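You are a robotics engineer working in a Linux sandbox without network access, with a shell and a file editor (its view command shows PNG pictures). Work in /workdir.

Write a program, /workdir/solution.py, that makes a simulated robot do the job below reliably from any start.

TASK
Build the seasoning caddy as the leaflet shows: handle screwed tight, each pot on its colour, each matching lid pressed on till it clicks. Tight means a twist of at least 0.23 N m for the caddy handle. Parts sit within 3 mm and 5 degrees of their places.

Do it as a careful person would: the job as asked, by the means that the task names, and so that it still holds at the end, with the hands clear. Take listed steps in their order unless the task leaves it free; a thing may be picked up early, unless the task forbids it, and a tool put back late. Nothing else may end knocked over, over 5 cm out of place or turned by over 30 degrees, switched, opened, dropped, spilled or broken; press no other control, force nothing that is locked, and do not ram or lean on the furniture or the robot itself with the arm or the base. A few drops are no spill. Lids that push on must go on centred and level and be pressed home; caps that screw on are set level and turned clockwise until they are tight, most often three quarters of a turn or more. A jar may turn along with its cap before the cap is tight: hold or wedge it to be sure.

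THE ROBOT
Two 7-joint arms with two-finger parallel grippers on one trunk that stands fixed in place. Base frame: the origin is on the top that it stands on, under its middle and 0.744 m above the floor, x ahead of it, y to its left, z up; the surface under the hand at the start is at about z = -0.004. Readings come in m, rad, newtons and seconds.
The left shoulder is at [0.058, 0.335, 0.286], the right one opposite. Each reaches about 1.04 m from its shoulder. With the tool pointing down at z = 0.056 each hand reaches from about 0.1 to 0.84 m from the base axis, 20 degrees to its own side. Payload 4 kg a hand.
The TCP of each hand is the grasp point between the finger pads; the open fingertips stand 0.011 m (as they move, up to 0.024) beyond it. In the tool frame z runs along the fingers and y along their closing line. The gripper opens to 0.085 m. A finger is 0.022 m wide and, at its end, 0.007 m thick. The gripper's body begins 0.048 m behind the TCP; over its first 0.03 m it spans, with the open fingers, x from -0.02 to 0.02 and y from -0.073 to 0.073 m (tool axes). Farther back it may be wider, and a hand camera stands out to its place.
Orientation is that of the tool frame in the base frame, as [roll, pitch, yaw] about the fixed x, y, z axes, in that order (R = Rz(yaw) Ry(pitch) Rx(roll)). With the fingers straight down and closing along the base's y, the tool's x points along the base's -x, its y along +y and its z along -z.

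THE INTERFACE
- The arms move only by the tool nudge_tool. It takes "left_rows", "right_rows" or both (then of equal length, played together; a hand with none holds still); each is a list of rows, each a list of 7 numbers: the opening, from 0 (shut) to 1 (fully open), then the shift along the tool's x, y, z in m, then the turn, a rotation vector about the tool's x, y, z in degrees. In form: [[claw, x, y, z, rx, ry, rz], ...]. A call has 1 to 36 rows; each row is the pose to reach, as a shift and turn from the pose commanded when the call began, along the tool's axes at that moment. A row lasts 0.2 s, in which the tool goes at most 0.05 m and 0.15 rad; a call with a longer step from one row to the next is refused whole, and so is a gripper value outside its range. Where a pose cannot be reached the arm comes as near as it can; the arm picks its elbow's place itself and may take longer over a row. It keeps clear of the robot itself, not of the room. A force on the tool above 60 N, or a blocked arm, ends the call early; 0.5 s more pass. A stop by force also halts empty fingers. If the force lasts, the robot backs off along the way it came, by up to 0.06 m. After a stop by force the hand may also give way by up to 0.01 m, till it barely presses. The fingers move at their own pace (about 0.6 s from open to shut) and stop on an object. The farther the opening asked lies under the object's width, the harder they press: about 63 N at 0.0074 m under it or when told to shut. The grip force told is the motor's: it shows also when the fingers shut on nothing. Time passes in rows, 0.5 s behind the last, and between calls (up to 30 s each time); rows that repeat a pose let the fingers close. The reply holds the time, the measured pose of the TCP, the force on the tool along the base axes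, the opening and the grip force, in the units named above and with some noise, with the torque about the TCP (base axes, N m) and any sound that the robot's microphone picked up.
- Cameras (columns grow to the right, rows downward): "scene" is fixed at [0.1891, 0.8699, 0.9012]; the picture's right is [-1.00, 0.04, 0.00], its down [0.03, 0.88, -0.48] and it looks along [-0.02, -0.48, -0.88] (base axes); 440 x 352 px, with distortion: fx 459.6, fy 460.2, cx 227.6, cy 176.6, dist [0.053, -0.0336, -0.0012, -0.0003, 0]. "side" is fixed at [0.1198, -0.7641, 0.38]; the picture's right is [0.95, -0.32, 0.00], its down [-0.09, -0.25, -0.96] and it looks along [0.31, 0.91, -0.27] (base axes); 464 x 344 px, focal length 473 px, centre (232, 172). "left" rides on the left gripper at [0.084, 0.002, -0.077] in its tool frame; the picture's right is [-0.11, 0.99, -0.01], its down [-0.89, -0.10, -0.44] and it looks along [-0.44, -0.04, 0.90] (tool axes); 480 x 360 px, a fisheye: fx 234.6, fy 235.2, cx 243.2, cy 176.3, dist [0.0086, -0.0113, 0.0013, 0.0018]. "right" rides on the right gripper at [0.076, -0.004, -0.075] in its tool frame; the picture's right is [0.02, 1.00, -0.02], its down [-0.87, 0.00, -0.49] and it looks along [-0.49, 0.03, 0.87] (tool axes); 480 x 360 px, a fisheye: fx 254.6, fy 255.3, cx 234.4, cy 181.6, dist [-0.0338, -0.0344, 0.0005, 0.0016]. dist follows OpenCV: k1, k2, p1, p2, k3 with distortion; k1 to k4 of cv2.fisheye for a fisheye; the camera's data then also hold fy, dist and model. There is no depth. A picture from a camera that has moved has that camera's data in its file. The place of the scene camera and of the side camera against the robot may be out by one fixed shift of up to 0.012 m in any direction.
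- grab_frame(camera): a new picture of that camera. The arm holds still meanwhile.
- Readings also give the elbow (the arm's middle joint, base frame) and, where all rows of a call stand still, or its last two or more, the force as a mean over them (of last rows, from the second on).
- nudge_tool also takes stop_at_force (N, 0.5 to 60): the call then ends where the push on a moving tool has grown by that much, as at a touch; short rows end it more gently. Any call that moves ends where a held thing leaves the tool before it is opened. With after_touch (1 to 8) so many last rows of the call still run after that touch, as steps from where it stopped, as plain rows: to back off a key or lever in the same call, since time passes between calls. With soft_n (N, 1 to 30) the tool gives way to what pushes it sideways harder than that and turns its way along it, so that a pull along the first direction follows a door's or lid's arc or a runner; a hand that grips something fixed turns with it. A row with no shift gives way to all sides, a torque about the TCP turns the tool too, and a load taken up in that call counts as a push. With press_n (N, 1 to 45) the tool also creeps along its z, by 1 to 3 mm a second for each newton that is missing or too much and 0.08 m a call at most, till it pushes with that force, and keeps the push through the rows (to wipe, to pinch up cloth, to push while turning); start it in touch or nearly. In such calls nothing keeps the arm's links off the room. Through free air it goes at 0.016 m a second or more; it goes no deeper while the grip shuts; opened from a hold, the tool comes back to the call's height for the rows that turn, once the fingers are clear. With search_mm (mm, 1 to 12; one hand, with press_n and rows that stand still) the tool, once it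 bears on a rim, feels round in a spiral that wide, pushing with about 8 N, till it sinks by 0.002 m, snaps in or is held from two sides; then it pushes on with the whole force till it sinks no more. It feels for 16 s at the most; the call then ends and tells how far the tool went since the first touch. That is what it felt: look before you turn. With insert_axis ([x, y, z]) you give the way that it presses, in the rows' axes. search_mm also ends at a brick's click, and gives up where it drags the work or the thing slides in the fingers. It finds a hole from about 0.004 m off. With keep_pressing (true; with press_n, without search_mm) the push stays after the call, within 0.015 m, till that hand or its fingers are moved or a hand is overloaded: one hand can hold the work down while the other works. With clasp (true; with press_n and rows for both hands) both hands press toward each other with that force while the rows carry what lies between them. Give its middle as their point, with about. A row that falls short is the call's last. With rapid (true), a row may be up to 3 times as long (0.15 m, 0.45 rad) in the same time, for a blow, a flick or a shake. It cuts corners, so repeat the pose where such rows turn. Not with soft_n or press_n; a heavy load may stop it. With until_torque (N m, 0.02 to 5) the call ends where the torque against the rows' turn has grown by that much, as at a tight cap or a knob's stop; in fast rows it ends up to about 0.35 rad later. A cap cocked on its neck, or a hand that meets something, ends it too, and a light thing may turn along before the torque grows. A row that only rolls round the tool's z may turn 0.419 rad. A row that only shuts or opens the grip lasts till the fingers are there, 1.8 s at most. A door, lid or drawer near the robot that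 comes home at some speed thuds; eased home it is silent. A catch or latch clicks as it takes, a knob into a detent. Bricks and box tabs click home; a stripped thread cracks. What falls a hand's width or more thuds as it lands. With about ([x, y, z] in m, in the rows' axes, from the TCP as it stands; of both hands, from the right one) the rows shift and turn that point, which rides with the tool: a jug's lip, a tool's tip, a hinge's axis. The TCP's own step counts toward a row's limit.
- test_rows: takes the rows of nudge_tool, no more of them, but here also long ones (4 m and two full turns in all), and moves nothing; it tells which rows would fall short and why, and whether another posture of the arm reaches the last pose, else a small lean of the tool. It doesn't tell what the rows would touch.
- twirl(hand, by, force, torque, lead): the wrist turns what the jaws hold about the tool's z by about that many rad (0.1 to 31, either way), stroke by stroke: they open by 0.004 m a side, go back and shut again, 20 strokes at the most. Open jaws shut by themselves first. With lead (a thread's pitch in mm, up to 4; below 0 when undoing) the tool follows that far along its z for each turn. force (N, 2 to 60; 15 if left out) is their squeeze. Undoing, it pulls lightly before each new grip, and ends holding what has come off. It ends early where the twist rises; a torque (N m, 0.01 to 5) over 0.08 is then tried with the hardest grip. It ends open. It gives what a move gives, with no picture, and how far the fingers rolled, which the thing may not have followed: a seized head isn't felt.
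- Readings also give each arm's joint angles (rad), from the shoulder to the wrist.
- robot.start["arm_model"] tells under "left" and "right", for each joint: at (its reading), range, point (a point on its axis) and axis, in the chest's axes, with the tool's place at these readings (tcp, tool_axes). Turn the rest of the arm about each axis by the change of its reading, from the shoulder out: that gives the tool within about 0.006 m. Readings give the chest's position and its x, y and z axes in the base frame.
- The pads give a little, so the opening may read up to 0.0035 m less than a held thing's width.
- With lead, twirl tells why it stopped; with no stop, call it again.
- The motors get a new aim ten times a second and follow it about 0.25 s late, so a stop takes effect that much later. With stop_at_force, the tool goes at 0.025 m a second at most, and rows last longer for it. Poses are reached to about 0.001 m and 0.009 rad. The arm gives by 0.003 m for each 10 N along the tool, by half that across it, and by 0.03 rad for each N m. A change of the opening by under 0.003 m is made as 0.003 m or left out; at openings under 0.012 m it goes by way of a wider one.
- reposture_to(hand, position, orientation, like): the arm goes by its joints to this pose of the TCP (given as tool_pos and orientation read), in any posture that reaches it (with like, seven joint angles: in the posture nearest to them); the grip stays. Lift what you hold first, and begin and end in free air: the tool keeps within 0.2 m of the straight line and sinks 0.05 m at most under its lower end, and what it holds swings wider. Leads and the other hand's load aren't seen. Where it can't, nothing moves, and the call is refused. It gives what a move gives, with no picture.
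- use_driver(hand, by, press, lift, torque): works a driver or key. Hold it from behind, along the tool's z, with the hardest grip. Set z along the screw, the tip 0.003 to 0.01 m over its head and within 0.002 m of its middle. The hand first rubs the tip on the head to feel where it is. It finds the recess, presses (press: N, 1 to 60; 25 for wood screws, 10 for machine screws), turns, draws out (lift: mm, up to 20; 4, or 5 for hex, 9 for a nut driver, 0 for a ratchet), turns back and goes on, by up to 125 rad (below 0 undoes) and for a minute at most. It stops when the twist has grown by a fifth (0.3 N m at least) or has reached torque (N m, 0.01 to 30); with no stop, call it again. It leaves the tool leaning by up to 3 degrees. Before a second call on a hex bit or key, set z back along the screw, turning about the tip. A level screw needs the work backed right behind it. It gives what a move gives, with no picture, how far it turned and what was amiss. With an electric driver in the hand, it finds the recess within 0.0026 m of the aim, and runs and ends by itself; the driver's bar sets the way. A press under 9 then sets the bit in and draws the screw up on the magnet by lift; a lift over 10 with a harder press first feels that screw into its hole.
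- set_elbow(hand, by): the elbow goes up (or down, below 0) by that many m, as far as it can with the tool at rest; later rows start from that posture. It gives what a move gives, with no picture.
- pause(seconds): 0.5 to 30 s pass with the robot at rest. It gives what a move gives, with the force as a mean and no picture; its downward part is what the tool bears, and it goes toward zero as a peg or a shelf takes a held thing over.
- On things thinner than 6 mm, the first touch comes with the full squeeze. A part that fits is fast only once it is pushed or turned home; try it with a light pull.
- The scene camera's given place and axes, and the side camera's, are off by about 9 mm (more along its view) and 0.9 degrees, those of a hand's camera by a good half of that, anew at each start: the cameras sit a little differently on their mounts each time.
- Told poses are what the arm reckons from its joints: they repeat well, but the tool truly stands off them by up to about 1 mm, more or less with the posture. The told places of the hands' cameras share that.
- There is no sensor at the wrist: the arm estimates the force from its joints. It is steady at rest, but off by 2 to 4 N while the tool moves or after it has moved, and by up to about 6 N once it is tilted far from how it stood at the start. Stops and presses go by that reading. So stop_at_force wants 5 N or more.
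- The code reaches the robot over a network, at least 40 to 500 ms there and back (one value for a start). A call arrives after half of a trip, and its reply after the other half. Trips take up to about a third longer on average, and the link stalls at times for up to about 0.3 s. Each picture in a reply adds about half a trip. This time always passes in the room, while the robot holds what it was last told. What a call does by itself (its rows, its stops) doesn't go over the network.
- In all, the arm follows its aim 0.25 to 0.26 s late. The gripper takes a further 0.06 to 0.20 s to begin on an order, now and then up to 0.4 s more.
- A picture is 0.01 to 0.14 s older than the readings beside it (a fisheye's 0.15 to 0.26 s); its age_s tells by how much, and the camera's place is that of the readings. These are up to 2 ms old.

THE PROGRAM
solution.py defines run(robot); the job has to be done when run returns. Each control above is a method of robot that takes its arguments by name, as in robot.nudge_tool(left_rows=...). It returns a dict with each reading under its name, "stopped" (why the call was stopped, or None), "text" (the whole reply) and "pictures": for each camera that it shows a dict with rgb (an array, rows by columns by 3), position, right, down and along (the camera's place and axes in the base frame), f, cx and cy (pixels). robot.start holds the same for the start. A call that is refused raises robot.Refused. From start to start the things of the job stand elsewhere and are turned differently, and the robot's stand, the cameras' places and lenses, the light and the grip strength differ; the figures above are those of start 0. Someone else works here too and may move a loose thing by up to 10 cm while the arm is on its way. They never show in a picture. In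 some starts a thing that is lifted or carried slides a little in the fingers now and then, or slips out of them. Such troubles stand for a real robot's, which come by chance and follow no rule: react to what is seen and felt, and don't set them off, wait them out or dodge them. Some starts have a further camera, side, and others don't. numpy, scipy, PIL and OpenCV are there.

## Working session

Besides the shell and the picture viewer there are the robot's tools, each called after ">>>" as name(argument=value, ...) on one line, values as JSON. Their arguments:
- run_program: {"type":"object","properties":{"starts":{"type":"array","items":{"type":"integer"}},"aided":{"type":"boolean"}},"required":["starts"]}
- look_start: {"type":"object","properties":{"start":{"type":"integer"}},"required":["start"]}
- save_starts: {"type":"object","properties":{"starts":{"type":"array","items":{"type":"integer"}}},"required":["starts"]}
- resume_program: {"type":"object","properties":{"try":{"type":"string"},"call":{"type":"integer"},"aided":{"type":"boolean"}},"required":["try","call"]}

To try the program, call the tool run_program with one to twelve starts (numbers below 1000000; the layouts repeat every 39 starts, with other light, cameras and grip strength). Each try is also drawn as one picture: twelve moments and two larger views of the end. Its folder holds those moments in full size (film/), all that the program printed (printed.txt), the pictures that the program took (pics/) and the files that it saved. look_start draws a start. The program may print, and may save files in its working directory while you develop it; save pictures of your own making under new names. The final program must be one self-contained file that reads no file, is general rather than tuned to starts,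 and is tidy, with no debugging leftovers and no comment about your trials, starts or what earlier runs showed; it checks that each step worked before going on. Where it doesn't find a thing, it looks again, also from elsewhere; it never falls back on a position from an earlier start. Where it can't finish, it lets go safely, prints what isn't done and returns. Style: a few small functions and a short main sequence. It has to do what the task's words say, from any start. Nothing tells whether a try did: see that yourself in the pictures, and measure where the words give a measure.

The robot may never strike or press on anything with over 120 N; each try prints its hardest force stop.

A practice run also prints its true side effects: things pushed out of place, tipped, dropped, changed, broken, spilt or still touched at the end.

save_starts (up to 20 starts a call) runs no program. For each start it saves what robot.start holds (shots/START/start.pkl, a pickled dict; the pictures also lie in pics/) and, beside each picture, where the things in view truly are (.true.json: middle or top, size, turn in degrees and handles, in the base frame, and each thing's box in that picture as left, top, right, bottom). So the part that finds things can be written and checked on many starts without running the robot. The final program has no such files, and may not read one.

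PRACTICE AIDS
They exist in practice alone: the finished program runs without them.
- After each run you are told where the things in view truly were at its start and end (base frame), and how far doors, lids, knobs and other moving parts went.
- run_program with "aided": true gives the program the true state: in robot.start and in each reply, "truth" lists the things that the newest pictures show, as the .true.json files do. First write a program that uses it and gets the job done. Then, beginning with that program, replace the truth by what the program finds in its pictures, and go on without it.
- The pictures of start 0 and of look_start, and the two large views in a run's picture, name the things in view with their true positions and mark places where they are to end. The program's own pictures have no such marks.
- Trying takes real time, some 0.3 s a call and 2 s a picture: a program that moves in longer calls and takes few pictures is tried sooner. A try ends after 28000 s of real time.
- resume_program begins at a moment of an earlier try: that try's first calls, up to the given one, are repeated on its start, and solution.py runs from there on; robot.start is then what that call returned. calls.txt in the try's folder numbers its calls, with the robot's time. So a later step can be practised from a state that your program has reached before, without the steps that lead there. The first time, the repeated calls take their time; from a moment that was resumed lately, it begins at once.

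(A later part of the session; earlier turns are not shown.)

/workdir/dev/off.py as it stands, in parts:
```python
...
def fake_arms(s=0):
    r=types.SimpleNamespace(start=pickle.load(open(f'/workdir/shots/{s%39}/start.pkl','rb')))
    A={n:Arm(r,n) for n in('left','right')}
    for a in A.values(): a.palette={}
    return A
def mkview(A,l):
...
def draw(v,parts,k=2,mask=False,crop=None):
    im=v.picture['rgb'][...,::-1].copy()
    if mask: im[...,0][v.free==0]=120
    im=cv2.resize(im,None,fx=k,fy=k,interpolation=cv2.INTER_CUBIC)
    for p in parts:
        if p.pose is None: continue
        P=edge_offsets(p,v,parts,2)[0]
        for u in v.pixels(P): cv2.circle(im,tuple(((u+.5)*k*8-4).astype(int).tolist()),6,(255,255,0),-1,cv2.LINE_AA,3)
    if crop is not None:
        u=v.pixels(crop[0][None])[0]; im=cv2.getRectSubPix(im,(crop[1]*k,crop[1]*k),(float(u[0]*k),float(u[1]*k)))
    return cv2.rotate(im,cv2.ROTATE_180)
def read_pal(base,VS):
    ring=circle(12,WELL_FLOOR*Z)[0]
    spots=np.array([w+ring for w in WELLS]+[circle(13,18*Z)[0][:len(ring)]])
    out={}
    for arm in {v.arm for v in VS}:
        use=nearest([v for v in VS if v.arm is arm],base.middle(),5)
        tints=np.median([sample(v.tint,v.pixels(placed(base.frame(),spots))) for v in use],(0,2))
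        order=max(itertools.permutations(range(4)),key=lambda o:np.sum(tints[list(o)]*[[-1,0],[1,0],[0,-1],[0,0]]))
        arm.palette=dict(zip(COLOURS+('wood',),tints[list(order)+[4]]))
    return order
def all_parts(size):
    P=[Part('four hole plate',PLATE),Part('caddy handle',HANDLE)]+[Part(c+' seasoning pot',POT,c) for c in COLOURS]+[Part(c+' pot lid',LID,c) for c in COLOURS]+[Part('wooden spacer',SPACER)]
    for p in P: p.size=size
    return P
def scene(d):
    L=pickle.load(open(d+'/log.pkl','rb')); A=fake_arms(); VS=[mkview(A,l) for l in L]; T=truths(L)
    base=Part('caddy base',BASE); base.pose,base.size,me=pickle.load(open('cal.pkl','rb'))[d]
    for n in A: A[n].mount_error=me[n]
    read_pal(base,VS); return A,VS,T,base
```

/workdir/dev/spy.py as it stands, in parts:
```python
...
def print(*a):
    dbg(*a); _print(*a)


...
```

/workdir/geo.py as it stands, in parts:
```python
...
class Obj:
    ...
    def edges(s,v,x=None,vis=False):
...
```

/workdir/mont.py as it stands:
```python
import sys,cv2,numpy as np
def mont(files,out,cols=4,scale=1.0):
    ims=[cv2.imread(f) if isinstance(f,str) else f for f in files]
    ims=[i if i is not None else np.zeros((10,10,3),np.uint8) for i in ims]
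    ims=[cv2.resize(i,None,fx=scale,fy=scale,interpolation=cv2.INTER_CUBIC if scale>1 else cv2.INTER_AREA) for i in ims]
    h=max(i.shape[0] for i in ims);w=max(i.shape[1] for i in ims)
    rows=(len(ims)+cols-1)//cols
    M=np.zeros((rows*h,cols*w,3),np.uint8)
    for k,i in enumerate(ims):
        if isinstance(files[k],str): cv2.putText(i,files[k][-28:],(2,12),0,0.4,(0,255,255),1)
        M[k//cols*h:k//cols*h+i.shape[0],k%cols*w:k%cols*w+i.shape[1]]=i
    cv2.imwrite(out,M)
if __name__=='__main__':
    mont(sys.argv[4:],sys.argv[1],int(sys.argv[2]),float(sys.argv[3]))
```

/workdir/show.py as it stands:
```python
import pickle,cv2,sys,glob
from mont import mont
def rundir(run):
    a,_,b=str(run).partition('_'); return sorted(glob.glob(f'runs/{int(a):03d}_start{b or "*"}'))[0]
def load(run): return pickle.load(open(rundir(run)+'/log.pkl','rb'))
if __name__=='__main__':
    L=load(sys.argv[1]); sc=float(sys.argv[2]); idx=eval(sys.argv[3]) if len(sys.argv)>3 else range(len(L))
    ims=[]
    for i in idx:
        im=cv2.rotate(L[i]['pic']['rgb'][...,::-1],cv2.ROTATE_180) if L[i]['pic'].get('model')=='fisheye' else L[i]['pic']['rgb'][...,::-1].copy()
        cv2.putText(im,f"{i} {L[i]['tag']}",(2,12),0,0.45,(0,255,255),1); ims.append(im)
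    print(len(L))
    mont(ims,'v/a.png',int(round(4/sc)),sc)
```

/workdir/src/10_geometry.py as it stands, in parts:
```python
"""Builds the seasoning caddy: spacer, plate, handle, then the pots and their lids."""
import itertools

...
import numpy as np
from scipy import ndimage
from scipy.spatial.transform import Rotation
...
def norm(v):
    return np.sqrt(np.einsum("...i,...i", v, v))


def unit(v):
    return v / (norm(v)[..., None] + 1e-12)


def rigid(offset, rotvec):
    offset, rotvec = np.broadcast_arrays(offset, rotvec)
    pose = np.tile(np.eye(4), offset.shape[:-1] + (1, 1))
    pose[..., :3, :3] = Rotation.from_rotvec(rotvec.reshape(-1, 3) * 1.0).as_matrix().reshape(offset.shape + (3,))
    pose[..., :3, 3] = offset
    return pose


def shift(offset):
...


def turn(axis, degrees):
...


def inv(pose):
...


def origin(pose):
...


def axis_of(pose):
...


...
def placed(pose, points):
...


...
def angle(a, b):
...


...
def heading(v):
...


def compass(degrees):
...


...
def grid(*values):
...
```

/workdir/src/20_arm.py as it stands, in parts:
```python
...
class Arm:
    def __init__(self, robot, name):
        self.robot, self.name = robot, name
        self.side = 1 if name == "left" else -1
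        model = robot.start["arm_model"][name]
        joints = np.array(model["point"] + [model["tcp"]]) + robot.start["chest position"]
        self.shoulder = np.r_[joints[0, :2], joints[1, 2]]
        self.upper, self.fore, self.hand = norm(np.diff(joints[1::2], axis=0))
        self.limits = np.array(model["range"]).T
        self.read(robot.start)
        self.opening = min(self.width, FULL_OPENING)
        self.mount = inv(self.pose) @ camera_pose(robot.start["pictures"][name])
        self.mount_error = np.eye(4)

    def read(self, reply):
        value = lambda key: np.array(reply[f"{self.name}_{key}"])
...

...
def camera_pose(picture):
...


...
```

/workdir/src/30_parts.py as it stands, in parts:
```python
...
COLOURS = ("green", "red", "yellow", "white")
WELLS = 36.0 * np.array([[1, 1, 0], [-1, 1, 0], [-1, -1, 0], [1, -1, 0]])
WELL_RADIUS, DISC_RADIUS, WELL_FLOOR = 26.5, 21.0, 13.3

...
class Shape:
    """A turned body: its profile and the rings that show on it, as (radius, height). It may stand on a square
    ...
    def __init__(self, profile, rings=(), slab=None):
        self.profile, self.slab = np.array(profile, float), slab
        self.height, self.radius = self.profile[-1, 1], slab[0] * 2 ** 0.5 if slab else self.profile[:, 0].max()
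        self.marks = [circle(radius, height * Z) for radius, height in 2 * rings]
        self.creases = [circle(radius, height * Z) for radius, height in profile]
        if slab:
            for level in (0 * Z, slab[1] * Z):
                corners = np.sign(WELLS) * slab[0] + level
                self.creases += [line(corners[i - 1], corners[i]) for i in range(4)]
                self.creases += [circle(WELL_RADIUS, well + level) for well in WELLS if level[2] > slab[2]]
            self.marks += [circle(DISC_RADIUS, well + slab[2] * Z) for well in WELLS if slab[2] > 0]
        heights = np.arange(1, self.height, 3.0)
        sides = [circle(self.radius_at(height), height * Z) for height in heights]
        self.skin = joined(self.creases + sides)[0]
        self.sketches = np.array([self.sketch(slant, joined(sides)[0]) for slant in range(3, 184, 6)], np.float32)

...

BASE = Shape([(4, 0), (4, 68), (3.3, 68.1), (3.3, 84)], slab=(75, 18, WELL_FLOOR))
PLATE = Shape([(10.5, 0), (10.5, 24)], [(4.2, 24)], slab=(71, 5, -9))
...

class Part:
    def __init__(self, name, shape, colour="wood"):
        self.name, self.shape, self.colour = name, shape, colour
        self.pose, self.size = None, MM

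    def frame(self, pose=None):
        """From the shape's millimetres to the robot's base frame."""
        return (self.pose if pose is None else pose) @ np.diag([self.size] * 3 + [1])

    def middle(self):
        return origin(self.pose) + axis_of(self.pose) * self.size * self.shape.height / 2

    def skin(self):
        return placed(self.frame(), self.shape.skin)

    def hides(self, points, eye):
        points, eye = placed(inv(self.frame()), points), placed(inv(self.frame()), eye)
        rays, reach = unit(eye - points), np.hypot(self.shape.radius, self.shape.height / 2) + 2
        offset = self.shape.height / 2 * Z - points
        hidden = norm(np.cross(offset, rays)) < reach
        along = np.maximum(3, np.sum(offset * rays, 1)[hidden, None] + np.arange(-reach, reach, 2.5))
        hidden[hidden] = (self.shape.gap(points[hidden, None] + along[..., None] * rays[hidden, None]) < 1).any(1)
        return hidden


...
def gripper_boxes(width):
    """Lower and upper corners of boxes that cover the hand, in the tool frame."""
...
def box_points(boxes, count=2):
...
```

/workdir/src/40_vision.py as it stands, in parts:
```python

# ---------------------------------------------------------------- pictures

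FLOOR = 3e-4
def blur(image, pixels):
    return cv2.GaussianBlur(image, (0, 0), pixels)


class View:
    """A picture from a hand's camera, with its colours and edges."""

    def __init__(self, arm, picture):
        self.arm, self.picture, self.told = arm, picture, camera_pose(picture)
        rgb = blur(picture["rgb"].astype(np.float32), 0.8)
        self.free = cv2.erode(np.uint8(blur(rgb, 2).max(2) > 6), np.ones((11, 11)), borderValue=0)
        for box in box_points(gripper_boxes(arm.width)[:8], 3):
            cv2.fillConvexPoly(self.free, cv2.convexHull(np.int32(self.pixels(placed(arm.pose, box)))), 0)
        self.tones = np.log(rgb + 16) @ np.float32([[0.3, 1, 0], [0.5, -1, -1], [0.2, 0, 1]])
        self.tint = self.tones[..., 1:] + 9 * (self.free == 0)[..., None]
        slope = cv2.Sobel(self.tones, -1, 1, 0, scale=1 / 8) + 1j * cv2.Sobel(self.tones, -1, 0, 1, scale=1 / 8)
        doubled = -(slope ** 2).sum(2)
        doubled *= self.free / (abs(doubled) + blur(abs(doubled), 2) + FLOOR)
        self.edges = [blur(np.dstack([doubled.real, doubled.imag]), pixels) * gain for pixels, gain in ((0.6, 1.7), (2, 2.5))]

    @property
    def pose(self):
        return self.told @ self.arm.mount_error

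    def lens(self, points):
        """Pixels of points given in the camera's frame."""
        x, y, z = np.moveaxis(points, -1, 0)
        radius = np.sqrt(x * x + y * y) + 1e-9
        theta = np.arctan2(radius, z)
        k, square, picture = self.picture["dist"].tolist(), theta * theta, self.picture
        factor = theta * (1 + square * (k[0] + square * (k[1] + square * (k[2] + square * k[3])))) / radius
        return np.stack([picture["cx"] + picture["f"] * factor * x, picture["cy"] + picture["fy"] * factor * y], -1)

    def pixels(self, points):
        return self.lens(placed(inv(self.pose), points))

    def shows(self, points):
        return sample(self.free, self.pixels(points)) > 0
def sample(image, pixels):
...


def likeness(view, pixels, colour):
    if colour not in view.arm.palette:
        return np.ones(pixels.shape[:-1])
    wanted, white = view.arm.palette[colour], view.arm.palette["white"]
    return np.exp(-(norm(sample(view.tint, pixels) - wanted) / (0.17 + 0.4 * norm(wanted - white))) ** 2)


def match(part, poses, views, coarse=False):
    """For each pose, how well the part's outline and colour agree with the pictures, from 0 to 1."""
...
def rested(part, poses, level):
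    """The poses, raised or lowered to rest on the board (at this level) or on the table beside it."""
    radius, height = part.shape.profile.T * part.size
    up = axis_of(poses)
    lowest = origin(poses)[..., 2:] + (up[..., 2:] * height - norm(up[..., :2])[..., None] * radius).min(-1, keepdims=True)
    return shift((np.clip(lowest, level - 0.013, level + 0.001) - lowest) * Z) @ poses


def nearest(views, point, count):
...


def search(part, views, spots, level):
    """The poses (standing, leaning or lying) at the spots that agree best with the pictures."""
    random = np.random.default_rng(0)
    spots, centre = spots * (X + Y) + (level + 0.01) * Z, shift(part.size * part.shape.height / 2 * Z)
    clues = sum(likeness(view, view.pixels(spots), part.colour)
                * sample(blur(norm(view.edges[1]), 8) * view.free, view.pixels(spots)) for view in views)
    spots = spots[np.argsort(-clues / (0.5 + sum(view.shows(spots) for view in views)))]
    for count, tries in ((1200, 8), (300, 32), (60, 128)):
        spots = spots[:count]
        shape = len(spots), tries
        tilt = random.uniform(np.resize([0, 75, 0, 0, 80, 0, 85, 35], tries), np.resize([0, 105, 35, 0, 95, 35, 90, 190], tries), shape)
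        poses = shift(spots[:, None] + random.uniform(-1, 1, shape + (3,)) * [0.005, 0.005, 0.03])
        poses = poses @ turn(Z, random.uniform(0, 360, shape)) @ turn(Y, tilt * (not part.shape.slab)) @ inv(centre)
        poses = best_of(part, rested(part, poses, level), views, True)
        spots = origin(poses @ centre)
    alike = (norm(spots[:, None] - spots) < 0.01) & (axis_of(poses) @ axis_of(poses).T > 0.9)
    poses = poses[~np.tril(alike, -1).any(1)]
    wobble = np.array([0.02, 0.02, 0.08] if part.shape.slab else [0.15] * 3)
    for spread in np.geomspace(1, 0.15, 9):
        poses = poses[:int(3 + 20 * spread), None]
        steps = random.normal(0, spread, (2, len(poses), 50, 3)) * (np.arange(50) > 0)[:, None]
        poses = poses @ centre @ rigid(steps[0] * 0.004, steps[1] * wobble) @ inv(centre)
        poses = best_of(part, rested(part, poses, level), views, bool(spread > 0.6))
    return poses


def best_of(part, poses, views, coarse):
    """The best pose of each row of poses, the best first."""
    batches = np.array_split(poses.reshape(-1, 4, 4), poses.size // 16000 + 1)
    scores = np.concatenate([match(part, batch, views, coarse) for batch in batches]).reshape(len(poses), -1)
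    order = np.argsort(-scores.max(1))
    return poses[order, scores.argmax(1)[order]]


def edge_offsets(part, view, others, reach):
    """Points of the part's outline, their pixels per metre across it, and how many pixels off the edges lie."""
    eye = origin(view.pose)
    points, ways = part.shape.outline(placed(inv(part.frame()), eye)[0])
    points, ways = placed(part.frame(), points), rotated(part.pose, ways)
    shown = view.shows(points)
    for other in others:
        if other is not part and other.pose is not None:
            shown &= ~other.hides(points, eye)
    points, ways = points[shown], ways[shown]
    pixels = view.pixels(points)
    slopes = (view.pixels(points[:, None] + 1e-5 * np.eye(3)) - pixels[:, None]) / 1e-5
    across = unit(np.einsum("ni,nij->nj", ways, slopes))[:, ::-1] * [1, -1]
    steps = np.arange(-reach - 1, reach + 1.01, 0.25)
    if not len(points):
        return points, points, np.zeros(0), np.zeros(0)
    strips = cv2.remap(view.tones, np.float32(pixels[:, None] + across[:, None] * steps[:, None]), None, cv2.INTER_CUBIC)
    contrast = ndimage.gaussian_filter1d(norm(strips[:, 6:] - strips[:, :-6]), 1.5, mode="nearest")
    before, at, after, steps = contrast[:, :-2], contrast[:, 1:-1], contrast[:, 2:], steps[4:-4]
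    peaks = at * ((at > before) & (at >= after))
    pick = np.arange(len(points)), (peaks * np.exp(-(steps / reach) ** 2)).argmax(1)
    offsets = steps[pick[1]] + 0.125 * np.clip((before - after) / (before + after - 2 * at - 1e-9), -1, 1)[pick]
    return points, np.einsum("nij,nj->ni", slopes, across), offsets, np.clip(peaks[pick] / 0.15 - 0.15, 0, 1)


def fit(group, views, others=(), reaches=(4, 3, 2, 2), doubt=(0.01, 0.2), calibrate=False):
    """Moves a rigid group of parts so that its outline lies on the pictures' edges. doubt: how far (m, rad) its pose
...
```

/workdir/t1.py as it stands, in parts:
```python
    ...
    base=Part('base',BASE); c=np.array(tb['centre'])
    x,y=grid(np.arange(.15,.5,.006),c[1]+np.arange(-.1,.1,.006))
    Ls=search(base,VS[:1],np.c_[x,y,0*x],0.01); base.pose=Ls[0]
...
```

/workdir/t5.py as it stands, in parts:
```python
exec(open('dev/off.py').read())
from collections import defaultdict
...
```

```bash
cd /workdir && python3 - <<'E'
s=open('src/30_parts.py').read()
a=s.index('BASE = Shape'); b=s.index('class Part')
s=s[:a]+'''BASE = Shape([(3.7, 0), (3.7, 84)], slab=(75, 17.7, WELL_FLOOR))
PLATE = Shape([(10.3, 0), (10.3, 24)], [(3.3, 24)], slab=(71, 4, -9))
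SPACER = Shape([(10.2, 0), (10.2, 26)], [(3.3, 0), (3.3, 26)])
HANDLE = Shape([(10.1, 0), (10.2, 18), (7.4, 26), (7.4, 47), (15.4, 55.5), (15.4, 70), (10.8, 73.6)], [(4.2, 0)])
POT = Shape([(25, 0), (25, 61), (24, 62)], [(21.9, 62)])
LID = Shape([(19.5, 0), (22, 3), (22, 6.5), (25.6, 6.6), (25.6, 8.2), (6.5, 14), (8.2, 23), (8.2, 27.3), (6, 29)], [(8.2, 27.3)])


'''+s[b:]
s=s.replace("26.5, 21.0, 13.3","26.3, 21.2, 14.3")
open('src/30_parts.py','w').write(s)
s=open('t1.py').read()
s=s.replace("x,y=grid(np.arange(.15,.5,.006),c[1]+np.arange(-.1,.1,.006))","x,y=grid(c[0]+np.arange(-.03,.03,.006),c[1]+np.arange(-.03,.03,.006))")
open('t1.py','w').write(s)
E
python3 t1.py | grep -o "err.*" | tr '\n' ' '; (python3 t2.py 0 > o0.txt 2>&1 & python3 t2.py 1 > o1.txt 2>&1; wait); cat o0.txt o1.txt; python3 t5.py | grep -v flank | tr '\n' ';'
```

```text
err [0.59 0.3  0.13] -0.4 161.1 0.162 0.5 err [0.12 0.01 1.22] -0.3 145.8 0.146 0.5 err [ 0.44 -0.56 -0.62] -0.3 155.8 0.157 0.6 err [-0.14  0.54  1.08] 0.1 141.8 0.143 0.6 err [-0.56  0.27  1.75] -0.5 139.9 0.141 0.5 err [ 0.47 -0.38  0.7 ] 0.4 139.3 0.14 0.6 err [-1.54  0.31  1.24] -0.1 141.2 0.142 0.6 err [0.09 0.56 1.05] -0.4 144.8 0.146 0.5 err [-0.51 -0.75  2.4 ] -0.1 147.3 0.148 0.6 err [-0.14  0.61  0.59] -0.2 156.0 0.157 0.5 err [-0.31 -0.33  0.3 ] 0.5 143.4 0.144 0.6 err [-0.18 -0.39  0.4 ] 0.2 152.2 0.153 0.6 err [-0.53 -0.55  0.21] 0.5 161.6 0.162 0.6    BAD green seasoning pot [0.77 1.71 0.22] 5 0 [0.48 0.48 0.47 0.29 0.19 0.16]
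   BAD wooden spacer [ 16.22 -72.24  -4.19] 107 0 [0.35 0.35 0.25 0.23 0.11 0.1 ]
012_start25 0.86/0.24 0.65/0.34 0.48/0.29 0.53/0.17 0.71/0.22 0.66/0.38 0.74/0.25 0.56/0.17 0.71/0.00 0.51/0.37 0.35/0.35 12
013_start0 0.85/0.42 0.64/0.31 0.54/0.29 0.63/0.25 0.70/0.29 0.74/0.43 0.71/0.40 0.65/0.35 0.72/0.18 0.85/0.40 0.68/0.41 12
   BAD green seasoning pot [ 2.13 -0.16  4.48] 5 0 [0.44 0.44 0.44 0.15 0.09 0.07]
   BAD white seasoning pot [-0.54  1.11  4.39] 1 0 [0.51 0.5  0.37 0.28 0.24 0.18]
013_start16 0.87/0.16 0.63/0.37 0.44/0.15 0.46/0.21 0.54/0.21 0.51/0.37 0.74/0.29 0.60/0.31 0.71/0.16 0.83/0.51 0.82/0.37 12
   BAD white pot lid [-2.22  1.25  1.87] 2 0 [0.88 0.28 0.27 0.26 0.23 0.19]
013_start21 0.84/0.26 0.72/0.39 0.48/0.33 0.66/0.26 0.64/0.23 0.58/0.30 0.68/0.42 0.72/0.27 0.74/0.27 0.88/0.28 0.66/0.33 13
   BAD caddy handle [0.88 0.05 1.55] 75 97 [0.41 0.37 0.35 0.34 0.33 0.19]
   BAD green seasoning pot [ 2.92 -0.88  2.56] 5 0 [0.47 0.46 0.46 0.14 0.14 0.11]
   BAD yellow seasoning pot [ 2.66  0.18 -2.03] 92 90 [0.73 0.73 0.69 0.28 0.27 0.25]
   BAD white pot lid [-0.14  0.02  0.41] 6 0 [0.41 0.41 0.4  0.27 0.27 0.22]
   BAD wooden spacer [  83.48 -110.48    4.63] 93 0 [0.41 0.39 0.32 0.31 0.3  0.29]
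013_start26 0.91/0.30 0.41/0.35 0.47/0.14 0.46/0.33 0.73/0.28 0.69/0.24 0.64/0.00 0.62/0.17 0.42/0.36 0.41/0.27 0.41/0.41 13
013_start31 0.87/0.22 0.66/0.39 0.59/0.35 0.52/0.31 0.57/0.25 0.72/0.41 0.66/0.25 0.72/0.27 0.59/0.29 0.72/0.29 0.55/0.28 13
   BAD yellow seasoning pot [3.01 0.74 0.61] 11 12 [0.77 0.77 0.77 0.77 0.76 0.71]
   BAD white seasoning pot [ 0.9  -1.25  0.68] 4 0 [0.58 0.57 0.35 0.33 0.31 0.25]
013_start37 0.83/0.23 0.79/0.33 0.53/0.26 0.60/0.30 0.77/0.00 0.58/0.35 0.80/0.37 0.66/0.36 0.63/0.43 0.80/0.25 0.66/0.27 14
   BAD caddy handle [203.92 112.82   6.95] 92 83 [0.29 0.28 0.26 0.24 0.17 0.12]
   BAD green seasoning pot [ 0.91  3.91 -1.71] 3 0 [0.49 0.49 0.49 0.22 0.15 0.11]
   BAD white seasoning pot [-1.85 -1.18 -0.66] 7 0 [0.63 0.63 0.61 0.33 0.3  0.25]
   BAD wooden spacer [231.75 565.36  15.54] 81 90 [0.35 0.34 0.28 0.19 0.19 0.19]
012_start8 0.80/0.25 0.29/0.29 0.49/0.22 0.55/0.13 0.53/0.20 0.63/0.33 0.70/0.22 0.36/0.28 0.57/0.09 0.72/0.41 0.35/0.35 13
   BAD green seasoning pot [1.91 1.49 2.55] 5 0 [0.47 0.39 0.39 0.18 0.16 0.1 ]
   BAD wooden spacer [ 37.75 197.41  -6.72] 101 0 [0.39 0.36 0.34 0.33 0.28 0.2 ]
013_start14 0.85/0.41 0.64/0.36 0.47/0.39 0.60/0.26 0.55/0.21 0.70/0.33 0.78/0.19 0.65/0.10 0.73/0.12 0.80/0.41 0.39/0.39 13
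   BAD white seasoning pot [-2.29 -0.91  0.54] 6 0 [0.57 0.56 0.56 0.26 0.24 0.23]
   BAD wooden spacer [168.39 136.26  13.87] 69 0 [0.47 0.31 0.31 0.26 0.23 0.16]
013_start2 0.84/0.40 0.58/0.37 0.50/0.31 0.55/0.28 0.67/0.29 0.57/0.26 0.75/0.18 0.75/0.28 0.45/0.26 0.71/0.34 0.47/0.47 13
   BAD wooden spacer [ 28.57 184.33   1.51] 100 90 [0.42 0.39 0.33 0.31 0.26 0.25]
013_start24 0.86/0.39 0.71/0.33 0.47/0.18 0.56/0.28 0.62/0.27 0.71/0.40 0.78/0.09 0.67/0.10 0.74/0.37 0.66/0.26 0.42/0.42 13
013_start29 0.85/0.44 0.67/0.28 0.45/0.34 0.63/0.32 0.70/0.00 0.71/0.35 0.71/0.18 0.51/0.41 0.70/0.38 0.90/0.30 0.62/0.46 12
   BAD green seasoning pot [-1.26  1.77 -3.01] 15 17 [0.57 0.57 0.57 0.25 0.19 0.18]
   BAD wooden spacer [ 74.21 261.43   6.34] 90 0 [0.3  0.23 0.23 0.22 0.18 0.11]
013_start33 0.83/0.45 0.50/0.37 0.57/0.25 0.55/0.30 0.56/0.22 0.69/0.32 0.69/0.27 0.76/0.27 0.71/0.39 0.58/0.34 0.30/0.30 13
base c 21.2 0 25511 [0.15 0.  ] 0.34;base ring 3.7 84.0 1014 [ 0.14 -0.43] 0.34;base ring 21.2 14.3 25511 [ 0.07 -0.19] 0.34;base ring 75 0.0 6185 [0.1 2.1] 0.29;base ring 75 17.7 20180 [ 0.22 -0.42] 0.26;handle ring 4.2 0.0 740 [ 0.5  -0.15] 0.61;handle ring 7.4 26.0 149 [ 0.29 -0.13] 0.43;handle ring 7.4 47.0 88 [ 0.07 -0.05] 0.55;handle ring 10.1 0.0 945 [-0.45  0.54] 0.33;handle ring 10.2 18.0 267 [-0.04 -0.16] 0.38;handle ring 10.8 73.6 696 [-0.33 -0.35] 0.33;handle ring 15.4 55.5 450 [-0.17 -0.01] 0.39;handle ring 15.4 70.0 564 [-0.32  0.1 ] 0.3;lid ring 6.0 29.0 72 [-0.13 -0.37] 0.2;lid ring 8.2 27.3 10444 [-0.15  0.02] 0.49;lid ring 19.5 0.0 281 [0.3 0.9] 0.51;lid ring 22.0 3.0 93 [ 0.14 -0.1 ] 0.39;lid ring 25.6 6.6 6560 [0.03 0.41] 0.32;lid ring 25.6 8.2 8176 [ 0.06 -0.16] 0.33;plate c 26.3 0 16369 [0.17 0.  ] 0.25;plate ring 3.3 24.0 1820 [-0.1   0.12] 0.25;plate ring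 10.3 24.0 169 [ 0.57 -0.72] 0.56;plate ring 26.3 0.0 9187 [-0.21  0.32] 0.25;plate ring 26.3 4.0 7182 [-0.15  0.24] 0.26;plate ring 71 0.0 4489 [ 0.11 -0.25] 0.23;plate ring 71 4.0 8732 [0.19 0.23] 0.24;pot ring 21.9 62.0 21348 [-0.18  0.69] 0.45;pot ring 24.0 62.0 802 [ 0.44 -0.32] 0.69;pot ring 25.0 0.0 5866 [-0.02  1.32] 0.51;pot ring 25.0 61.0 7148 [ 0.25 -0.5 ] 0.72;spacer ring 3.3 26.0 560 [-0.29  0.72] 0.34;spacer ring 10.2 0.0 298 [-0.45  0.61] 0.29;spacer ring 10.2 26.0 332 [0.1  0.01] 0.25;
```

```bash
cd /workdir && python3 - <<'E'
s=open('src/40_vision.py').read()
a=s.index('def search('); b=s.index('def best_of')
s=s[:a]+'''def blobs(part, views, area, others):
    """Spots of the area where a patch of the part's size and colour stands out on all sides, the clearest first."""
    cells = part.size * np.hypot(part.shape.radius, part.shape.height / 2) / CELL
    ring = np.int32(np.round(compass(np.arange(0, 360, 30))[:, :2] * (cells + 1)))
    total, seen = 0, 0.5
    for view in views:
        pixels = view.pixels(area)
        tones = blur(sample(view.tones, pixels), cells / 4)
        contrast = np.sort([norm(tones - np.roll(tones, step, (0, 1))) for step in ring], 0)[1]
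        colour = blur(np.float32(likeness(view, pixels, part.colour)), cells / 3)
        weight = sample(view.free, pixels) * (0.35 / norm(area - origin(view.pose))) ** 2
        total, seen = total + weight * np.sqrt(colour) * contrast / (contrast + 0.15), seen + weight
    score = total / seen
    for other in others:
        score[spatial.KDTree(other.skin()[:, :2]).query(area[..., :2], distance_upper_bound=0.008)[0] < 1] = 0
    peaks = (score == ndimage.maximum_filter(score, 2 * int(cells / 2) + 1)) & (score > 0)
    return area[peaks][np.argsort(-score[peaks])]


def poses_at(part, views, spot, level):
    """The few poses (standing, leaning or lying) at the spot that agree best with the pictures."""
    shape, size, count = part.shape, part.size, 500
    tilt = RANDOM.uniform([0, 5, 75, 75, 40], [0, 35, 100, 100, 190], (count, 5)).T * (not shape.slab)
    scatter = RANDOM.normal(0, [size * shape.radius / 5 + 0.002] * 2 + [0.03], (5, count, 3))
    poses = shift(spot + scatter) @ turn(Z, RANDOM.uniform(0, 360, tilt.shape)) @ turn(Y, tilt)
    poses = poses @ shift(-size * shape.height * RANDOM.uniform(0.3, 0.8, (5, count, 1)) * Z)
    centre, wobble = shift(size * shape.height / 2 * Z), np.array([0.02, 0.02, 0.08] if shape.slab else [0.15] * 3)
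    for spread in np.geomspace(1, 0.15, 8):
        poses = best_of(part, rested(part, poses, level), views, bool(spread > 0.6))[:int(2 + 3 * spread), None]
        steps = RANDOM.normal(0, spread, (2, len(poses), 50, 3)) * (np.arange(50) > 0)[:, None]
        poses = poses @ centre @ rigid(steps[0] * 0.004, steps[1] * wobble) @ inv(centre)
    return poses[:, 0]


def locate(part, views, centre, reach, others):
    """Gives the part its best pose within reach (x, y) of the centre, which lies at the board's level. Returns its match."""
    xs, ys = (np.arange(-half, half, CELL) for half in reach)
    area = centre + xs[:, None, None] * X + ys[:, None] * Y + 0.01 * Z
    best = 0, part.pose
    for spot in blobs(part, views, area, others)[:8]:
        near = nearest(views, spot, 6)
        for part.pose in poses_at(part, near[:4], spot, centre[2]) if near else ():
            fit([part], near, others)
            part.pose = rested(part, part.pose, centre[2])
            best = max(best, (match(part, part.pose[None], near)[0], part.pose), key=lambda entry: entry[0])
            TRACE.append((match(part, part.pose[None], near)[0], part.pose, part.middle()))
    score, part.pose = best
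    return score


TRACE = []
'''+s[b:]
s=s.replace("FLOOR = 3e-4\n","CELL = 0.004\nRANDOM = np.random.default_rng(0)\n\n\n").replace("FLOOR)","3e-4)")
s=s.replace('''    if colour not in view.arm.palette:
        return np.ones(pixels.shape[:-1])
''','').replace("level - 0.013, level + 0.001","level - 0.014, level + 0.002")
open('src/40_vision.py','w').write(s)
s=open('src/10_geometry.py').read().replace("import ndimage","import ndimage, spatial"); open('src/10_geometry.py','w').write(s)
s=open('src/30_parts.py').read().replace("in 2 * rings","in rings").replace('WELLS = 36.0','TINTS = np.array([[-0.5, -0.45], [1, -0.1], [0.3, -1], [0.05, -0.05], [0.3, -0.2]])\nWELLS = 36.1'); open('src/30_parts.py','w').write(s)
s=open('src/20_arm.py').read().replace("        self.mount_error = np.eye(4)\n","        self.mount_error = np.eye(4)\n        self.palette = dict(zip(COLOURS + (\"wood\",), TINTS))\n"); open('src/20_arm.py','w').write(s)
s=open('dev/off.py').read().replace("    for a in A.values(): a.palette={}\n",""); open('dev/off.py','w').write(s)
E
cat > t2.py <<'E'
exec(open('dev/off.py').read())
ds=list(pickle.load(open('cal.pkl','rb')))[int(sys.argv[1])::2]; out={}
for d in ds:
    A,VS,T,base=scene(d); t0=time.time()
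    P=all_parts(base.size); line_=[]; known=[base]
    for p in P:
        TRACE.clear(); sc=locate(p,VS,origin(base.pose),(.27,.48),known); known.append(p); t=T[p.name]
        e=(p.middle()-t['centre'])*1e3; tl=angle(axis_of(p.pose),Z)
        rival=max([c[0] for c in TRACE if norm(c[2]-t['centre'])>.015]+[0]); rank=[i//2 for i,c in enumerate(TRACE) if norm(c[2]-t['centre'])<.015]+[9]
        bad=norm(e)>5 or abs(tl-t['tilt'])>7 and (p.shape is not SPACER or abs(180-tl-t['tilt'])>7)
        if bad: print('   BAD',p.name,e,round(tl),t['tilt'])
        line_.append(f'{sc:.2f}/{rival:.2f}#{rank[0]}'.replace('0.','.').replace('#0',''))
    print(d[5:],*line_,round(time.time()-t0))
    out[d]={p.name:p.pose for p in P}
pickle.dump(out,open(f'found{sys.argv[1]}.pkl','wb'))
E
(python3 t2.py 0 > o0.txt 2>&1 & python3 t2.py 1 > o1.txt 2>&1; wait); cat o0.txt o1.txt
```

```text
   BAD caddy handle [-1.57  0.96  0.01] 66 83
   BAD red seasoning pot [-2.54  2.83  0.26] 7 0
   BAD white seasoning pot [-322.86 -367.24   -8.25] 106 16
   BAD white pot lid [  85.81 -301.55    9.72] 23 0
012_start25 .91/.33#1 .48/.34#2 .49/.31#2 .47/.22#2 .59/.43#2 .33/.33#9 .80/.41#1 .63/.46#1 .77/.54#1 .43/.43#9 .54/.50 15
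   BAD white seasoning pot [-220.63 -115.08  -12.68] 107 0
013_start0 .88/.37 .67/.35#2 .52/.28#2 .61/.25#2 .67/.41#1 .27/.27#9 .77/.43#1 .70/.47#1 .75/.48#1 .92/.47#1 .67/.50 15
   BAD caddy handle [0.21 1.03 2.19] 84 98
   BAD white seasoning pot [-0.19  1.2   5.14] 1 0
013_start16 .91/.35 .42/.35#5 .43/.28#2 .45/.26#2 .51/.29#4 .44/.33#2 .78/.41 .69/.48#1 .73/.39#1 .86/.38#1 .82/.37 16
   BAD white seasoning pot [-128.63   35.68  -10.72] 3 0
013_start21 .90/.36 .69/.35#3 .47/.32#2 .65/.29#1 .61/.36#6 .45/.45#9 .73/.46#1 .78/.46 .78/.42#1 .94/.44#1 .65/.33 16
   BAD red seasoning pot [ 4.33  2.7  -0.85] 8 0
   BAD yellow pot lid [  11.53 -286.77    2.68] 31 30
013_start26 .95/.36 .67/.36#3 .49/.20#2 .43/.25#2 .71/.30#1 .67/.31#4 .71/.42#1 .66/.44#1 .51/.51#3 .49/.42#3 .65/.35#1 15
013_start31 .91/.38 .66/.29#2 .58/.30#2 .51/.35#2 .56/.43#3 .67/.38#2 .73/.37#1 .76/.51#1 .66/.37#1 .81/.43#1 .56/.39 14
013_start37 .86/.43 .79/.38 .50/.32#2 .62/.28#2 .77/.33#1 .49/.25#5 .86/.41#1 .72/.44#1 .68/.49#1 .86/.45#1 .65/.37 15
   BAD red pot lid [ 133.42 -270.49    6.75] 26 0
   BAD wooden spacer [148.69 -68.     4.16] 45 90
012_start8 .83/.24 .42/.27 .50/.26#2 .53/.25#1 .48/.27#2 .56/.31#3 .75/.49#1 .45/.45#1 .61/.48#1 .85/.43#1 .34/.34#6 14
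   BAD caddy handle [-44.23  72.93  25.6 ] 25 84
   BAD white seasoning pot [  19.09 -149.27   -4.34] 36 0
   BAD white pot lid [ -43.41 -162.81    3.3 ] 29 0
013_start14 .88/.38 .35/.35#9 .45/.32#2 .59/.27#2 .50/.34#4 .31/.31#9 .84/.44 .73/.47#1 .80/.50#1 .40/.40#9 .63/.47 15
013_start2 .88/.36 .58/.25#2 .48/.27#2 .52/.27#2 .66/.47#1 .50/.34#6 .80/.43#1 .80/.46#1 .53/.50#1 .82/.42#1 .59/.34 16
   BAD white pot lid [ 110.33 -268.33    7.95] 41 0
   BAD wooden spacer [ 36.89 279.38   8.28] 76 90
013_start24 .91/.39#1 .69/.32 .44/.29#2 .54/.27#2 .60/.36#2 .68/.36#3 .82/.35#1 .76/.45#1 .79/.43 .44/.44#9 .38/.38#9 16
013_start29 .80/.35 .69/.27 .43/.27#2 .59/.18#2 .65/.29#1 .66/.34#2 .78/.37#1 .60/.43#1 .74/.43#1 .95/.63#1 .63/.28 15
   BAD caddy handle [29.01 64.18 24.33] 14 83
   BAD white pot lid [  78.23 -261.85    9.14] 29 0
   BAD wooden spacer [-46.93 -72.57   4.26] 93 0
013_start33 .87/.28 .33/.33#9 .57/.26#2 .53/.27#2 .53/.40#3 .63/.24#5 .73/.41#1 .81/.45 .77/.53#1 .46/.46#9 .35/.35#9 13
```

```bash
cd /workdir && python3 - <<'E'
s=open('src/40_vision.py').read()
b=s.index('def edge_offsets')
s='''

# ---------------------------------------------------------------- pictures

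BORDER = 80
RANDOM = np.random.default_rng(0)


def blur(image, pixels):
    return cv2.GaussianBlur(image, (0, 0), pixels)


class View:
    """A picture from a hand's camera: where the hand leaves it free, its tones and the directions of its edges."""

    def __init__(self, arm, picture):
        self.arm, self.picture, self.told = arm, picture, camera_pose(picture)
        rgb = blur(np.pad(np.float32(picture["rgb"]), [(BORDER, BORDER)] * 2 + [(0, 0)]), 0.8)
        self.free = cv2.erode(np.uint8(blur(rgb, 2).max(2) > 6), np.ones((15, 15)))
        for box in box_points(gripper_boxes(arm.width)[:8], 3):
            cv2.fillConvexPoly(self.free, cv2.convexHull(np.int32(self.pixels(placed(arm.pose, box)))), 0)
        self.tones = np.log(rgb + 16) @ np.float32([[0.3, 1, 0], [0.5, -1, -1], [0.2, 0, 1]])
        slope = cv2.Sobel(self.tones, -1, 1, 0, scale=1 / 8) + 1j * cv2.Sobel(self.tones, -1, 0, 1, scale=1 / 8)
        doubled = -(slope ** 2).sum(2)
        doubled *= self.free / (abs(doubled) + blur(abs(doubled), 2) + 3e-4)
        self.edges = [gain * (blur(doubled.real, width) - 1j * blur(doubled.imag, width))
                      for width, gain in ((0.6, 1.7), (1.5, 2.2))]

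    @property
    def pose(self):
        return self.told @ self.arm.mount_error

    def pixels(self, points):
        x, y, z = np.moveaxis(placed(inv(self.pose), points), -1, 0)
        radius, lens = np.hypot(x, y) + 1e-9, self.picture
        theta = np.arctan2(radius, z)
        factor = theta * np.polyval([*lens["dist"][::-1], 1], theta ** 2) / radius
        return np.stack([lens["cx"] + lens["f"] * factor * x, lens["cy"] + lens["fy"] * factor * y], -1) + BORDER

    def index(self, pixels):
        whole = np.int64(np.rint(pixels))
        return whole[..., 1] * self.free.shape[1] + whole[..., 0]

    def inside(self, pixels):
        return np.clip(pixels, BORDER / 2, np.array(self.free.shape[::-1]) - BORDER / 2)

    def shows(self, points):
        return self.free.take(self.index(self.inside(self.pixels(points)))) > 0

    @functools.lru_cache(24)
    def likeness(self, tint, white):
        distance = norm(self.tones[..., 1:] - np.float32(tint)) / float(0.17 + 0.4 * norm(np.subtract(tint, white)))
        return np.exp(-distance ** 2) * self.free


def view_weights(views, points, count):
    """For each point, the weights of the so many nearest views that show it."""
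    weights = np.array([view.shows(points[:, None] + 0.015 * np.sign(WELLS)).mean(1) ** 2
                        / norm(points - origin(view.pose)) ** 2 for view in views])
    return weights * (weights >= np.sort(weights, 0)[-count:][0])


def nearest(views, point, count):
    return list(itertools.compress(views, view_weights(views, point[None], count)[:, 0]))


def match(part, poses, offsets, views, coarse=False):
    """How well the part's outline and colour agree with the pictures (0 to 1), for each pose and each offset from it."""
    middles = origin(poses) + axis_of(poses) * part.size * part.shape.height / 2
    total, seen = np.zeros((2, len(poses), len(offsets)))
    for view, weight in zip(views, view_weights(views, middles, 4 if coarse else 6)):
        some = weight > 0
        if not some.any():
            continue
        eye = np.einsum("ni,nij->nj", origin(view.pose) - middles[some], poses[some, :3, :3]) * (not part.shape.slab)
        sketch = part.shape.sketches[np.int32(angle(eye, Z) / 6), :, ::1 + coarse]
        edge, onward, surface = view.pixels(placed(part.frame(poses[some] @ turn(Z, heading(eye))), sketch.swapaxes(0, 1)))
        moves = view.index(view.pixels(middles[some, None] + offsets) - view.pixels(middles[some, None]))[..., None]
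        read = lambda image, pixels: image.take(view.index(view.inside(pixels))[:, None] + moves, mode="clip")
        ways = np.complex64(unit(onward - edge) @ [1, 1j]) ** 2
        outline = (read(view.edges[coarse], edge) @ ways[..., None])[..., 0].real / ways.shape[1]
        colour = read(view.likeness(view.arm.palette[part.colour], view.arm.palette["white"]), surface[:, ::3]).mean(2)
        total[some] += weight[some, None] * outline * (0.2 + 0.8 * np.sqrt(colour))
        seen[some] += weight[some, None] * read(view.free, edge[:, ::1 + coarse]).mean(2)
    return total / np.maximum(seen, 7) * np.where(poses[:, 2, 2:3] < -0.4, 0.75, 1)


def lowest(part, poses):
    radius, height = part.shape.profile.T * part.size
    up = axis_of(poses)
    return origin(poses)[..., 2:] + (up[..., 2:] * height - norm(up[..., :2])[..., None] * radius).min(-1, keepdims=True)


def first_guesses(part, views, tiles, level):
    """The part standing, leaning or lying on those tiles that show its colour."""
    spots = tiles[:, None] + np.array(grid([-0.012, 0, 0.012], [-0.012, 0, 0.012], [0.005, 0.025])).T
    weights = view_weights(views, tiles, 6)
    colour = [view.likeness(view.arm.palette[part.colour], view.arm.palette["white"])
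              .take(view.index(view.inside(view.pixels(spots)))).max(1) for view in views]
    tiles = tiles[np.sum(weights * colour, 0) >= 0.2 * weights.sum(0)]
    stances = [(0, 48)] if part.shape.slab else [(0, 1), (14, 6), (28, 10), (88, 24), (130, 10), (180, 1)]
    turns = np.vstack([turn(Z, np.arange(count) * 360 / count) @ turn(Y, tilt) for tilt, count in stances])
    turns = turns[:12 if part.shape.slab else None] @ shift(-part.size * part.shape.height / 2 * Z)
    return (shift(tiles[:, None] - lowest(part, turns) * Z) @ turns).reshape(-1, 4, 4)


def locate(part, views, centre, reach, others):
    """Gives the part its best pose within reach (x, y) of the centre, and returns its match. The part rests between
    the centre's height, which is the board's, and the table, and off the other parts."""
    tiles = centre + np.array(grid(*(0.04 * np.arange(-(half // 0.04), half // 0.04 + 1) for half in reach), [0])).T
    taken = spatial.KDTree(np.vstack([[[9, 9]]] + [other.skin()[:, :2] for other in others]))
    middle = shift(part.size * part.shape.height / 2 * Z)

    def best(poses, offsets, coarse):
        scores = np.vstack([match(part, some, offsets, views, coarse) for some in np.array_split(poses, len(poses) // 500 + 1)])
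        scores *= abs(lowest(part, poses) + offsets[:, 2] - centre[2] + 0.006) < 0.009
        poses = shift(offsets[scores.argmax(1)]) @ poses
        return poses, scores.max(1) * (taken.query(origin(poses @ middle)[:, :2], distance_upper_bound=0.008)[0] > 1)

    across = np.arange(-0.0175, 0.02, 0.005)
    poses, scores = best(first_guesses(part, views, tiles, centre[2]), np.array(grid(across, across, [-0.001, -0.01])).T, True)
    poses = poses[np.argsort(-scores)[:600]]
    near = norm(origin(poses @ middle)[:, None] - origin(poses @ middle)) < 0.02
    poses = poses[np.tril(near, -1).sum(1) < 4]
    wobble = np.array([0.02, 0.02, 0.06] if part.shape.slab else [0.15] * 3)
    for spread, count in ((1, 60), (0.7, 30), (0.5, 12), (0.3, 6)):
        steps = RANDOM.normal(0, spread * wobble, (len(poses[:count]), 12, 3)) * (np.arange(12) > 0)[:, None]
        poses = (poses[:count, None] @ middle @ rigid(0 * Z, steps) @ inv(middle)).reshape(-1, 4, 4)
        poses, scores = best(poses, np.array(grid(*[range(-2, 3)] * 3)).T * [0.0015, 0.0015, 0.0025] * spread, False)
        winners = np.arange(0, len(poses), 12) + scores.reshape(-1, 12).argmax(1)
        poses = poses[winners[np.argsort(-scores[winners])]]
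        TRACE[:] = TRACE + [(scores[winners][np.argsort(-scores[winners])][i], None, origin(poses[i] @ middle)) for i in range(len(poses))]
    part.pose = poses[0]
    fit([part], nearest(views, part.middle(), 6), others, (2, 2, 2))
    return agreement(part, views)


def agreement(part, views):
    return match(part, part.pose[None], np.zeros((1, 3)), views)[0, 0]


TRACE = []
'''+s[b:]
open('src/40_vision.py','w').write(s)
s=open('src/10_geometry.py').read().replace("import itertools","import functools\nimport itertools"); open('src/10_geometry.py','w').write(s)
s=open('src/30_parts.py').read().replace('np.array([[-0.5, -0.45], [1, -0.1], [0.3, -1], [0.05, -0.05], [0.3, -0.2]])','(-0.5, -0.45), (1, -0.1), (0.3, -1), (0.05, -0.05), (0.3, -0.2)'); open('src/30_parts.py','w').write(s)
s=open('dev/off.py').read().replace("sample(v.tint,v.pixels(placed(base.frame(),spots)))","v.tones.reshape(-1,3)[v.index(v.inside(v.pixels(placed(base.frame(),spots)))),1:]").replace("tints[list(order)+[4]]","map(tuple,tints[list(order)+[4]])").replace("in v.pixels(P):","in v.pixels(P)-BORDER:").replace("[None])[0]; im","[None])[0]-BORDER; im"); open('dev/off.py','w').write(s)
s=open('t2.py').read().replace("[i//2 for","[i for").replace("+[9]","+[99]"); open('t2.py','w').write(s)
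E
(python3 t2.py 0 > o0.txt 2>&1 & python3 t2.py 1 > o1.txt 2>&1; wait); cat o0.txt o1.txt
```

```text
   BAD wooden spacer [ 187.57 -328.68    7.11] 4 0
012_start25 .90/.35 .63/.36 .47/.33 .52/.26 .67/.46 .63/.37 .80/.45 .63/.48 .76/.54 .60/.49 .50/.52#99 13
013_start0 .88/.38 .67/.36 .54/.32 .61/.27 .71/.41 .71/.35 .77/.45 .73/.50 .74/.51 .92/.51 .67/.39 14
013_start16 .92/.38 .65/.41 .47/.22 .44/.36 .51/.34 .42/.43 .78/.44 .69/.51 .73/.43 .86/.47 .82/.45 13
013_start21 .90/.40 .68/.40 .47/.34 .63/.34 .62/.38 .50/.48 .73/.46 .78/.50 .78/.47 .94/.50 .65/.40 13
   BAD yellow pot lid [   8.47 -285.58    5.17] 37 30
013_start26 .96/.40 .67/.41 .50/.26 .44/.28 .72/.33 .65/.47 .77/.46 .65/.47 .51/.53#4 .48/.49 .71/.46 13
013_start31 .90/.34 .67/.41 .58/.35 .52/.41 .55/.42 .67/.42 .73/.46 .77/.53 .66/.44 .81/.50 .56/.44 12
013_start37 .88/.46 .79/.40 .52/.30 .60/.37 .77/.42 .55/.39 .86/.44 .71/.48 .68/.49 .86/.48 .66/.48 14
   BAD red pot lid [ 132.88 -270.29    7.35] 21 0
   BAD wooden spacer [ 52.7  261.    11.31] 95 90
012_start8 .80/.34 .51/.38 .50/.24 .53/.27 .47/.32 .56/.51 .79/.52 .46/.50#4 .61/.53 .85/.60 .23/.41#99 12
013_start14 .88/.35 .63/.37 .45/.30 .60/.28 .50/.37 .67/.45 .86/.48 .73/.50 .83/.52 .88/.66 .63/.50 14
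013_start2 .88/.41 .58/.43 .48/.28 .56/.32 .70/.48 .46/.43 .80/.47 .78/.51 .54/.52 .80/.51 .59/.46 14
013_start24 .92/.35 .70/.37 .46/.33 .55/.32 .60/.36 .68/.41 .81/.40 .76/.50 .79/.45 .78/.46 .57/.47 14
013_start29 .88/.37 .65/.36 .43/.34 .63/.21 .70/.41 .65/.44 .78/.41 .60/.46 .74/.51 .96/.65 .64/.49 13
013_start33 .87/.45 .50/.41 .57/.28 .54/.29 .50/.43 .64/.43 .73/.43 .85/.47 .76/.54 .62/.48 .61/.41 14
```

```bash
cd /workdir && python3 - <<'E'
s=open('src/40_vision.py').read()
s=s.replace("    taken = spatial.KDTree(np.vstack([[[9, 9]]] + [other.skin()[:, :2] for other in others]))\n","    taken = [spatial.ConvexHull(other.skin()[:, :2]).equations for other in others]\n")
s=s.replace("""        return poses, scores.max(1) * (taken.query(origin(poses @ middle)[:, :2], distance_upper_bound=0.008)[0] > 1)""",
"""        vacant = np.all([((poses @ middle)[:, [0, 1, 3], 3] @ sides.T).max(1) > 0 for sides in taken], 0)
        return poses, scores.max(1) * np.where(vacant, 1, 0.4)""")
open('src/40_vision.py','w').write(s)
s=open('dev/off.py').read().replace("[Part(c+' seasoning pot',POT,c) for c in COLOURS]+[Part(c+' pot lid',LID,c) for c in COLOURS]","[Part(c+' pot lid',LID,c) for c in COLOURS]+[Part(c+' seasoning pot',POT,c) for c in COLOURS]"); open('dev/off.py','w').write(s)
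s=open('t2.py').read().replace("        line_.append","        if rival>sc-.12: c=max([c for c in TRACE if norm(c[2]-t['centre'])>.015],key=lambda c:c[0]); n=min(T,key=lambda n:norm(c[2]-T[n]['centre'])); print('      close',p.name,'vs',n,(c[2]-T[n]['centre'])*1e3)\n        line_.append"); open('t2.py','w').write(s)
E
(python3 t2.py 0 > o0.txt 2>&1 & python3 t2.py 1 > o1.txt 2>&1; wait); cat o0.txt o1.txt
```

```text
012_start25 .90/.35 .63/.35 .80/.25 .63/.21 .76/.35 .60/.42 .47/.19 .51/.14 .67/.24 .63/.37 .53/.41 13
013_start0 .88/.38 .67/.31 .77/.24 .73/.28 .74/.35 .92/.41 .54/.14 .59/.23 .71/.32 .71/.34 .67/.38 14
      close white seasoning pot vs red pot lid [-88.36 -55.38   8.8 ]
013_start16 .92/.38 .64/.41 .78/.24 .68/.22 .73/.30 .86/.38 .47/.20 .44/.23 .51/.30 .42/.40 .82/.46 11
      close white seasoning pot vs white seasoning pot [-5.04 13.81 -4.43]
013_start21 .90/.40 .68/.40 .73/.23 .78/.35 .78/.39 .94/.36 .47/.18 .65/.29 .62/.38 .51/.41 .65/.34 11
      close yellow pot lid vs yellow t-shirt [ -5.61 -83.25  -6.2 ]
      close white pot lid vs red seasoning pot [ 2.99  2.8  -2.78]
013_start26 .96/.40 .67/.37 .77/.26 .65/.26 .46/.42 .48/.37 .50/.18 .44/.18 .72/.33 .64/.36 .71/.40 10
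013_start31 .90/.39 .67/.41 .73/.27 .78/.27 .65/.35 .82/.42 .58/.14 .51/.16 .55/.37 .67/.43 .56/.44 10
013_start37 .88/.44 .79/.46 .86/.28 .71/.40 .68/.35 .86/.36 .52/.19 .61/.37 .77/.37 .55/.37 .67/.35 12
      close red pot lid vs white pot lid [-0.43  1.26 -0.02]
      close wooden spacer vs red pot lid [-64.58 -42.04  -2.68]
012_start8 .80/.34 .51/.37 .79/.25 .44/.33 .61/.31 .85/.41 .50/.23 .53/.21 .47/.20 .56/.34 .49/.42 12
013_start14 .88/.35 .63/.37 .86/.26 .73/.27 .83/.43 .88/.44 .46/.23 .60/.21 .50/.31 .67/.34 .63/.37 13
      close yellow pot lid vs yellow seasoning pot [ -1.83  -1.78 -12.17]
013_start2 .88/.41 .58/.43 .80/.24 .79/.27 .54/.42 .80/.49 .48/.20 .56/.17 .69/.27 .47/.33 .59/.38 12
      close wooden spacer vs red seasoning pot [ 41.34  16.71 -19.18]
013_start24 .92/.34 .70/.37 .81/.24 .76/.31 .79/.33 .78/.40 .46/.22 .55/.19 .59/.32 .68/.38 .57/.46 11
013_start29 .88/.38 .65/.40 .78/.21 .60/.27 .74/.41 .96/.45 .43/.22 .63/.19 .70/.37 .63/.44 .64/.49 12
      close caddy handle vs yellow seasoning pot [ 1.57 12.16  4.42]
013_start33 .87/.44 .50/.39 .73/.31 .85/.25 .76/.34 .62/.40 .57/.19 .54/.22 .50/.36 .64/.36 .61/.38 12
```

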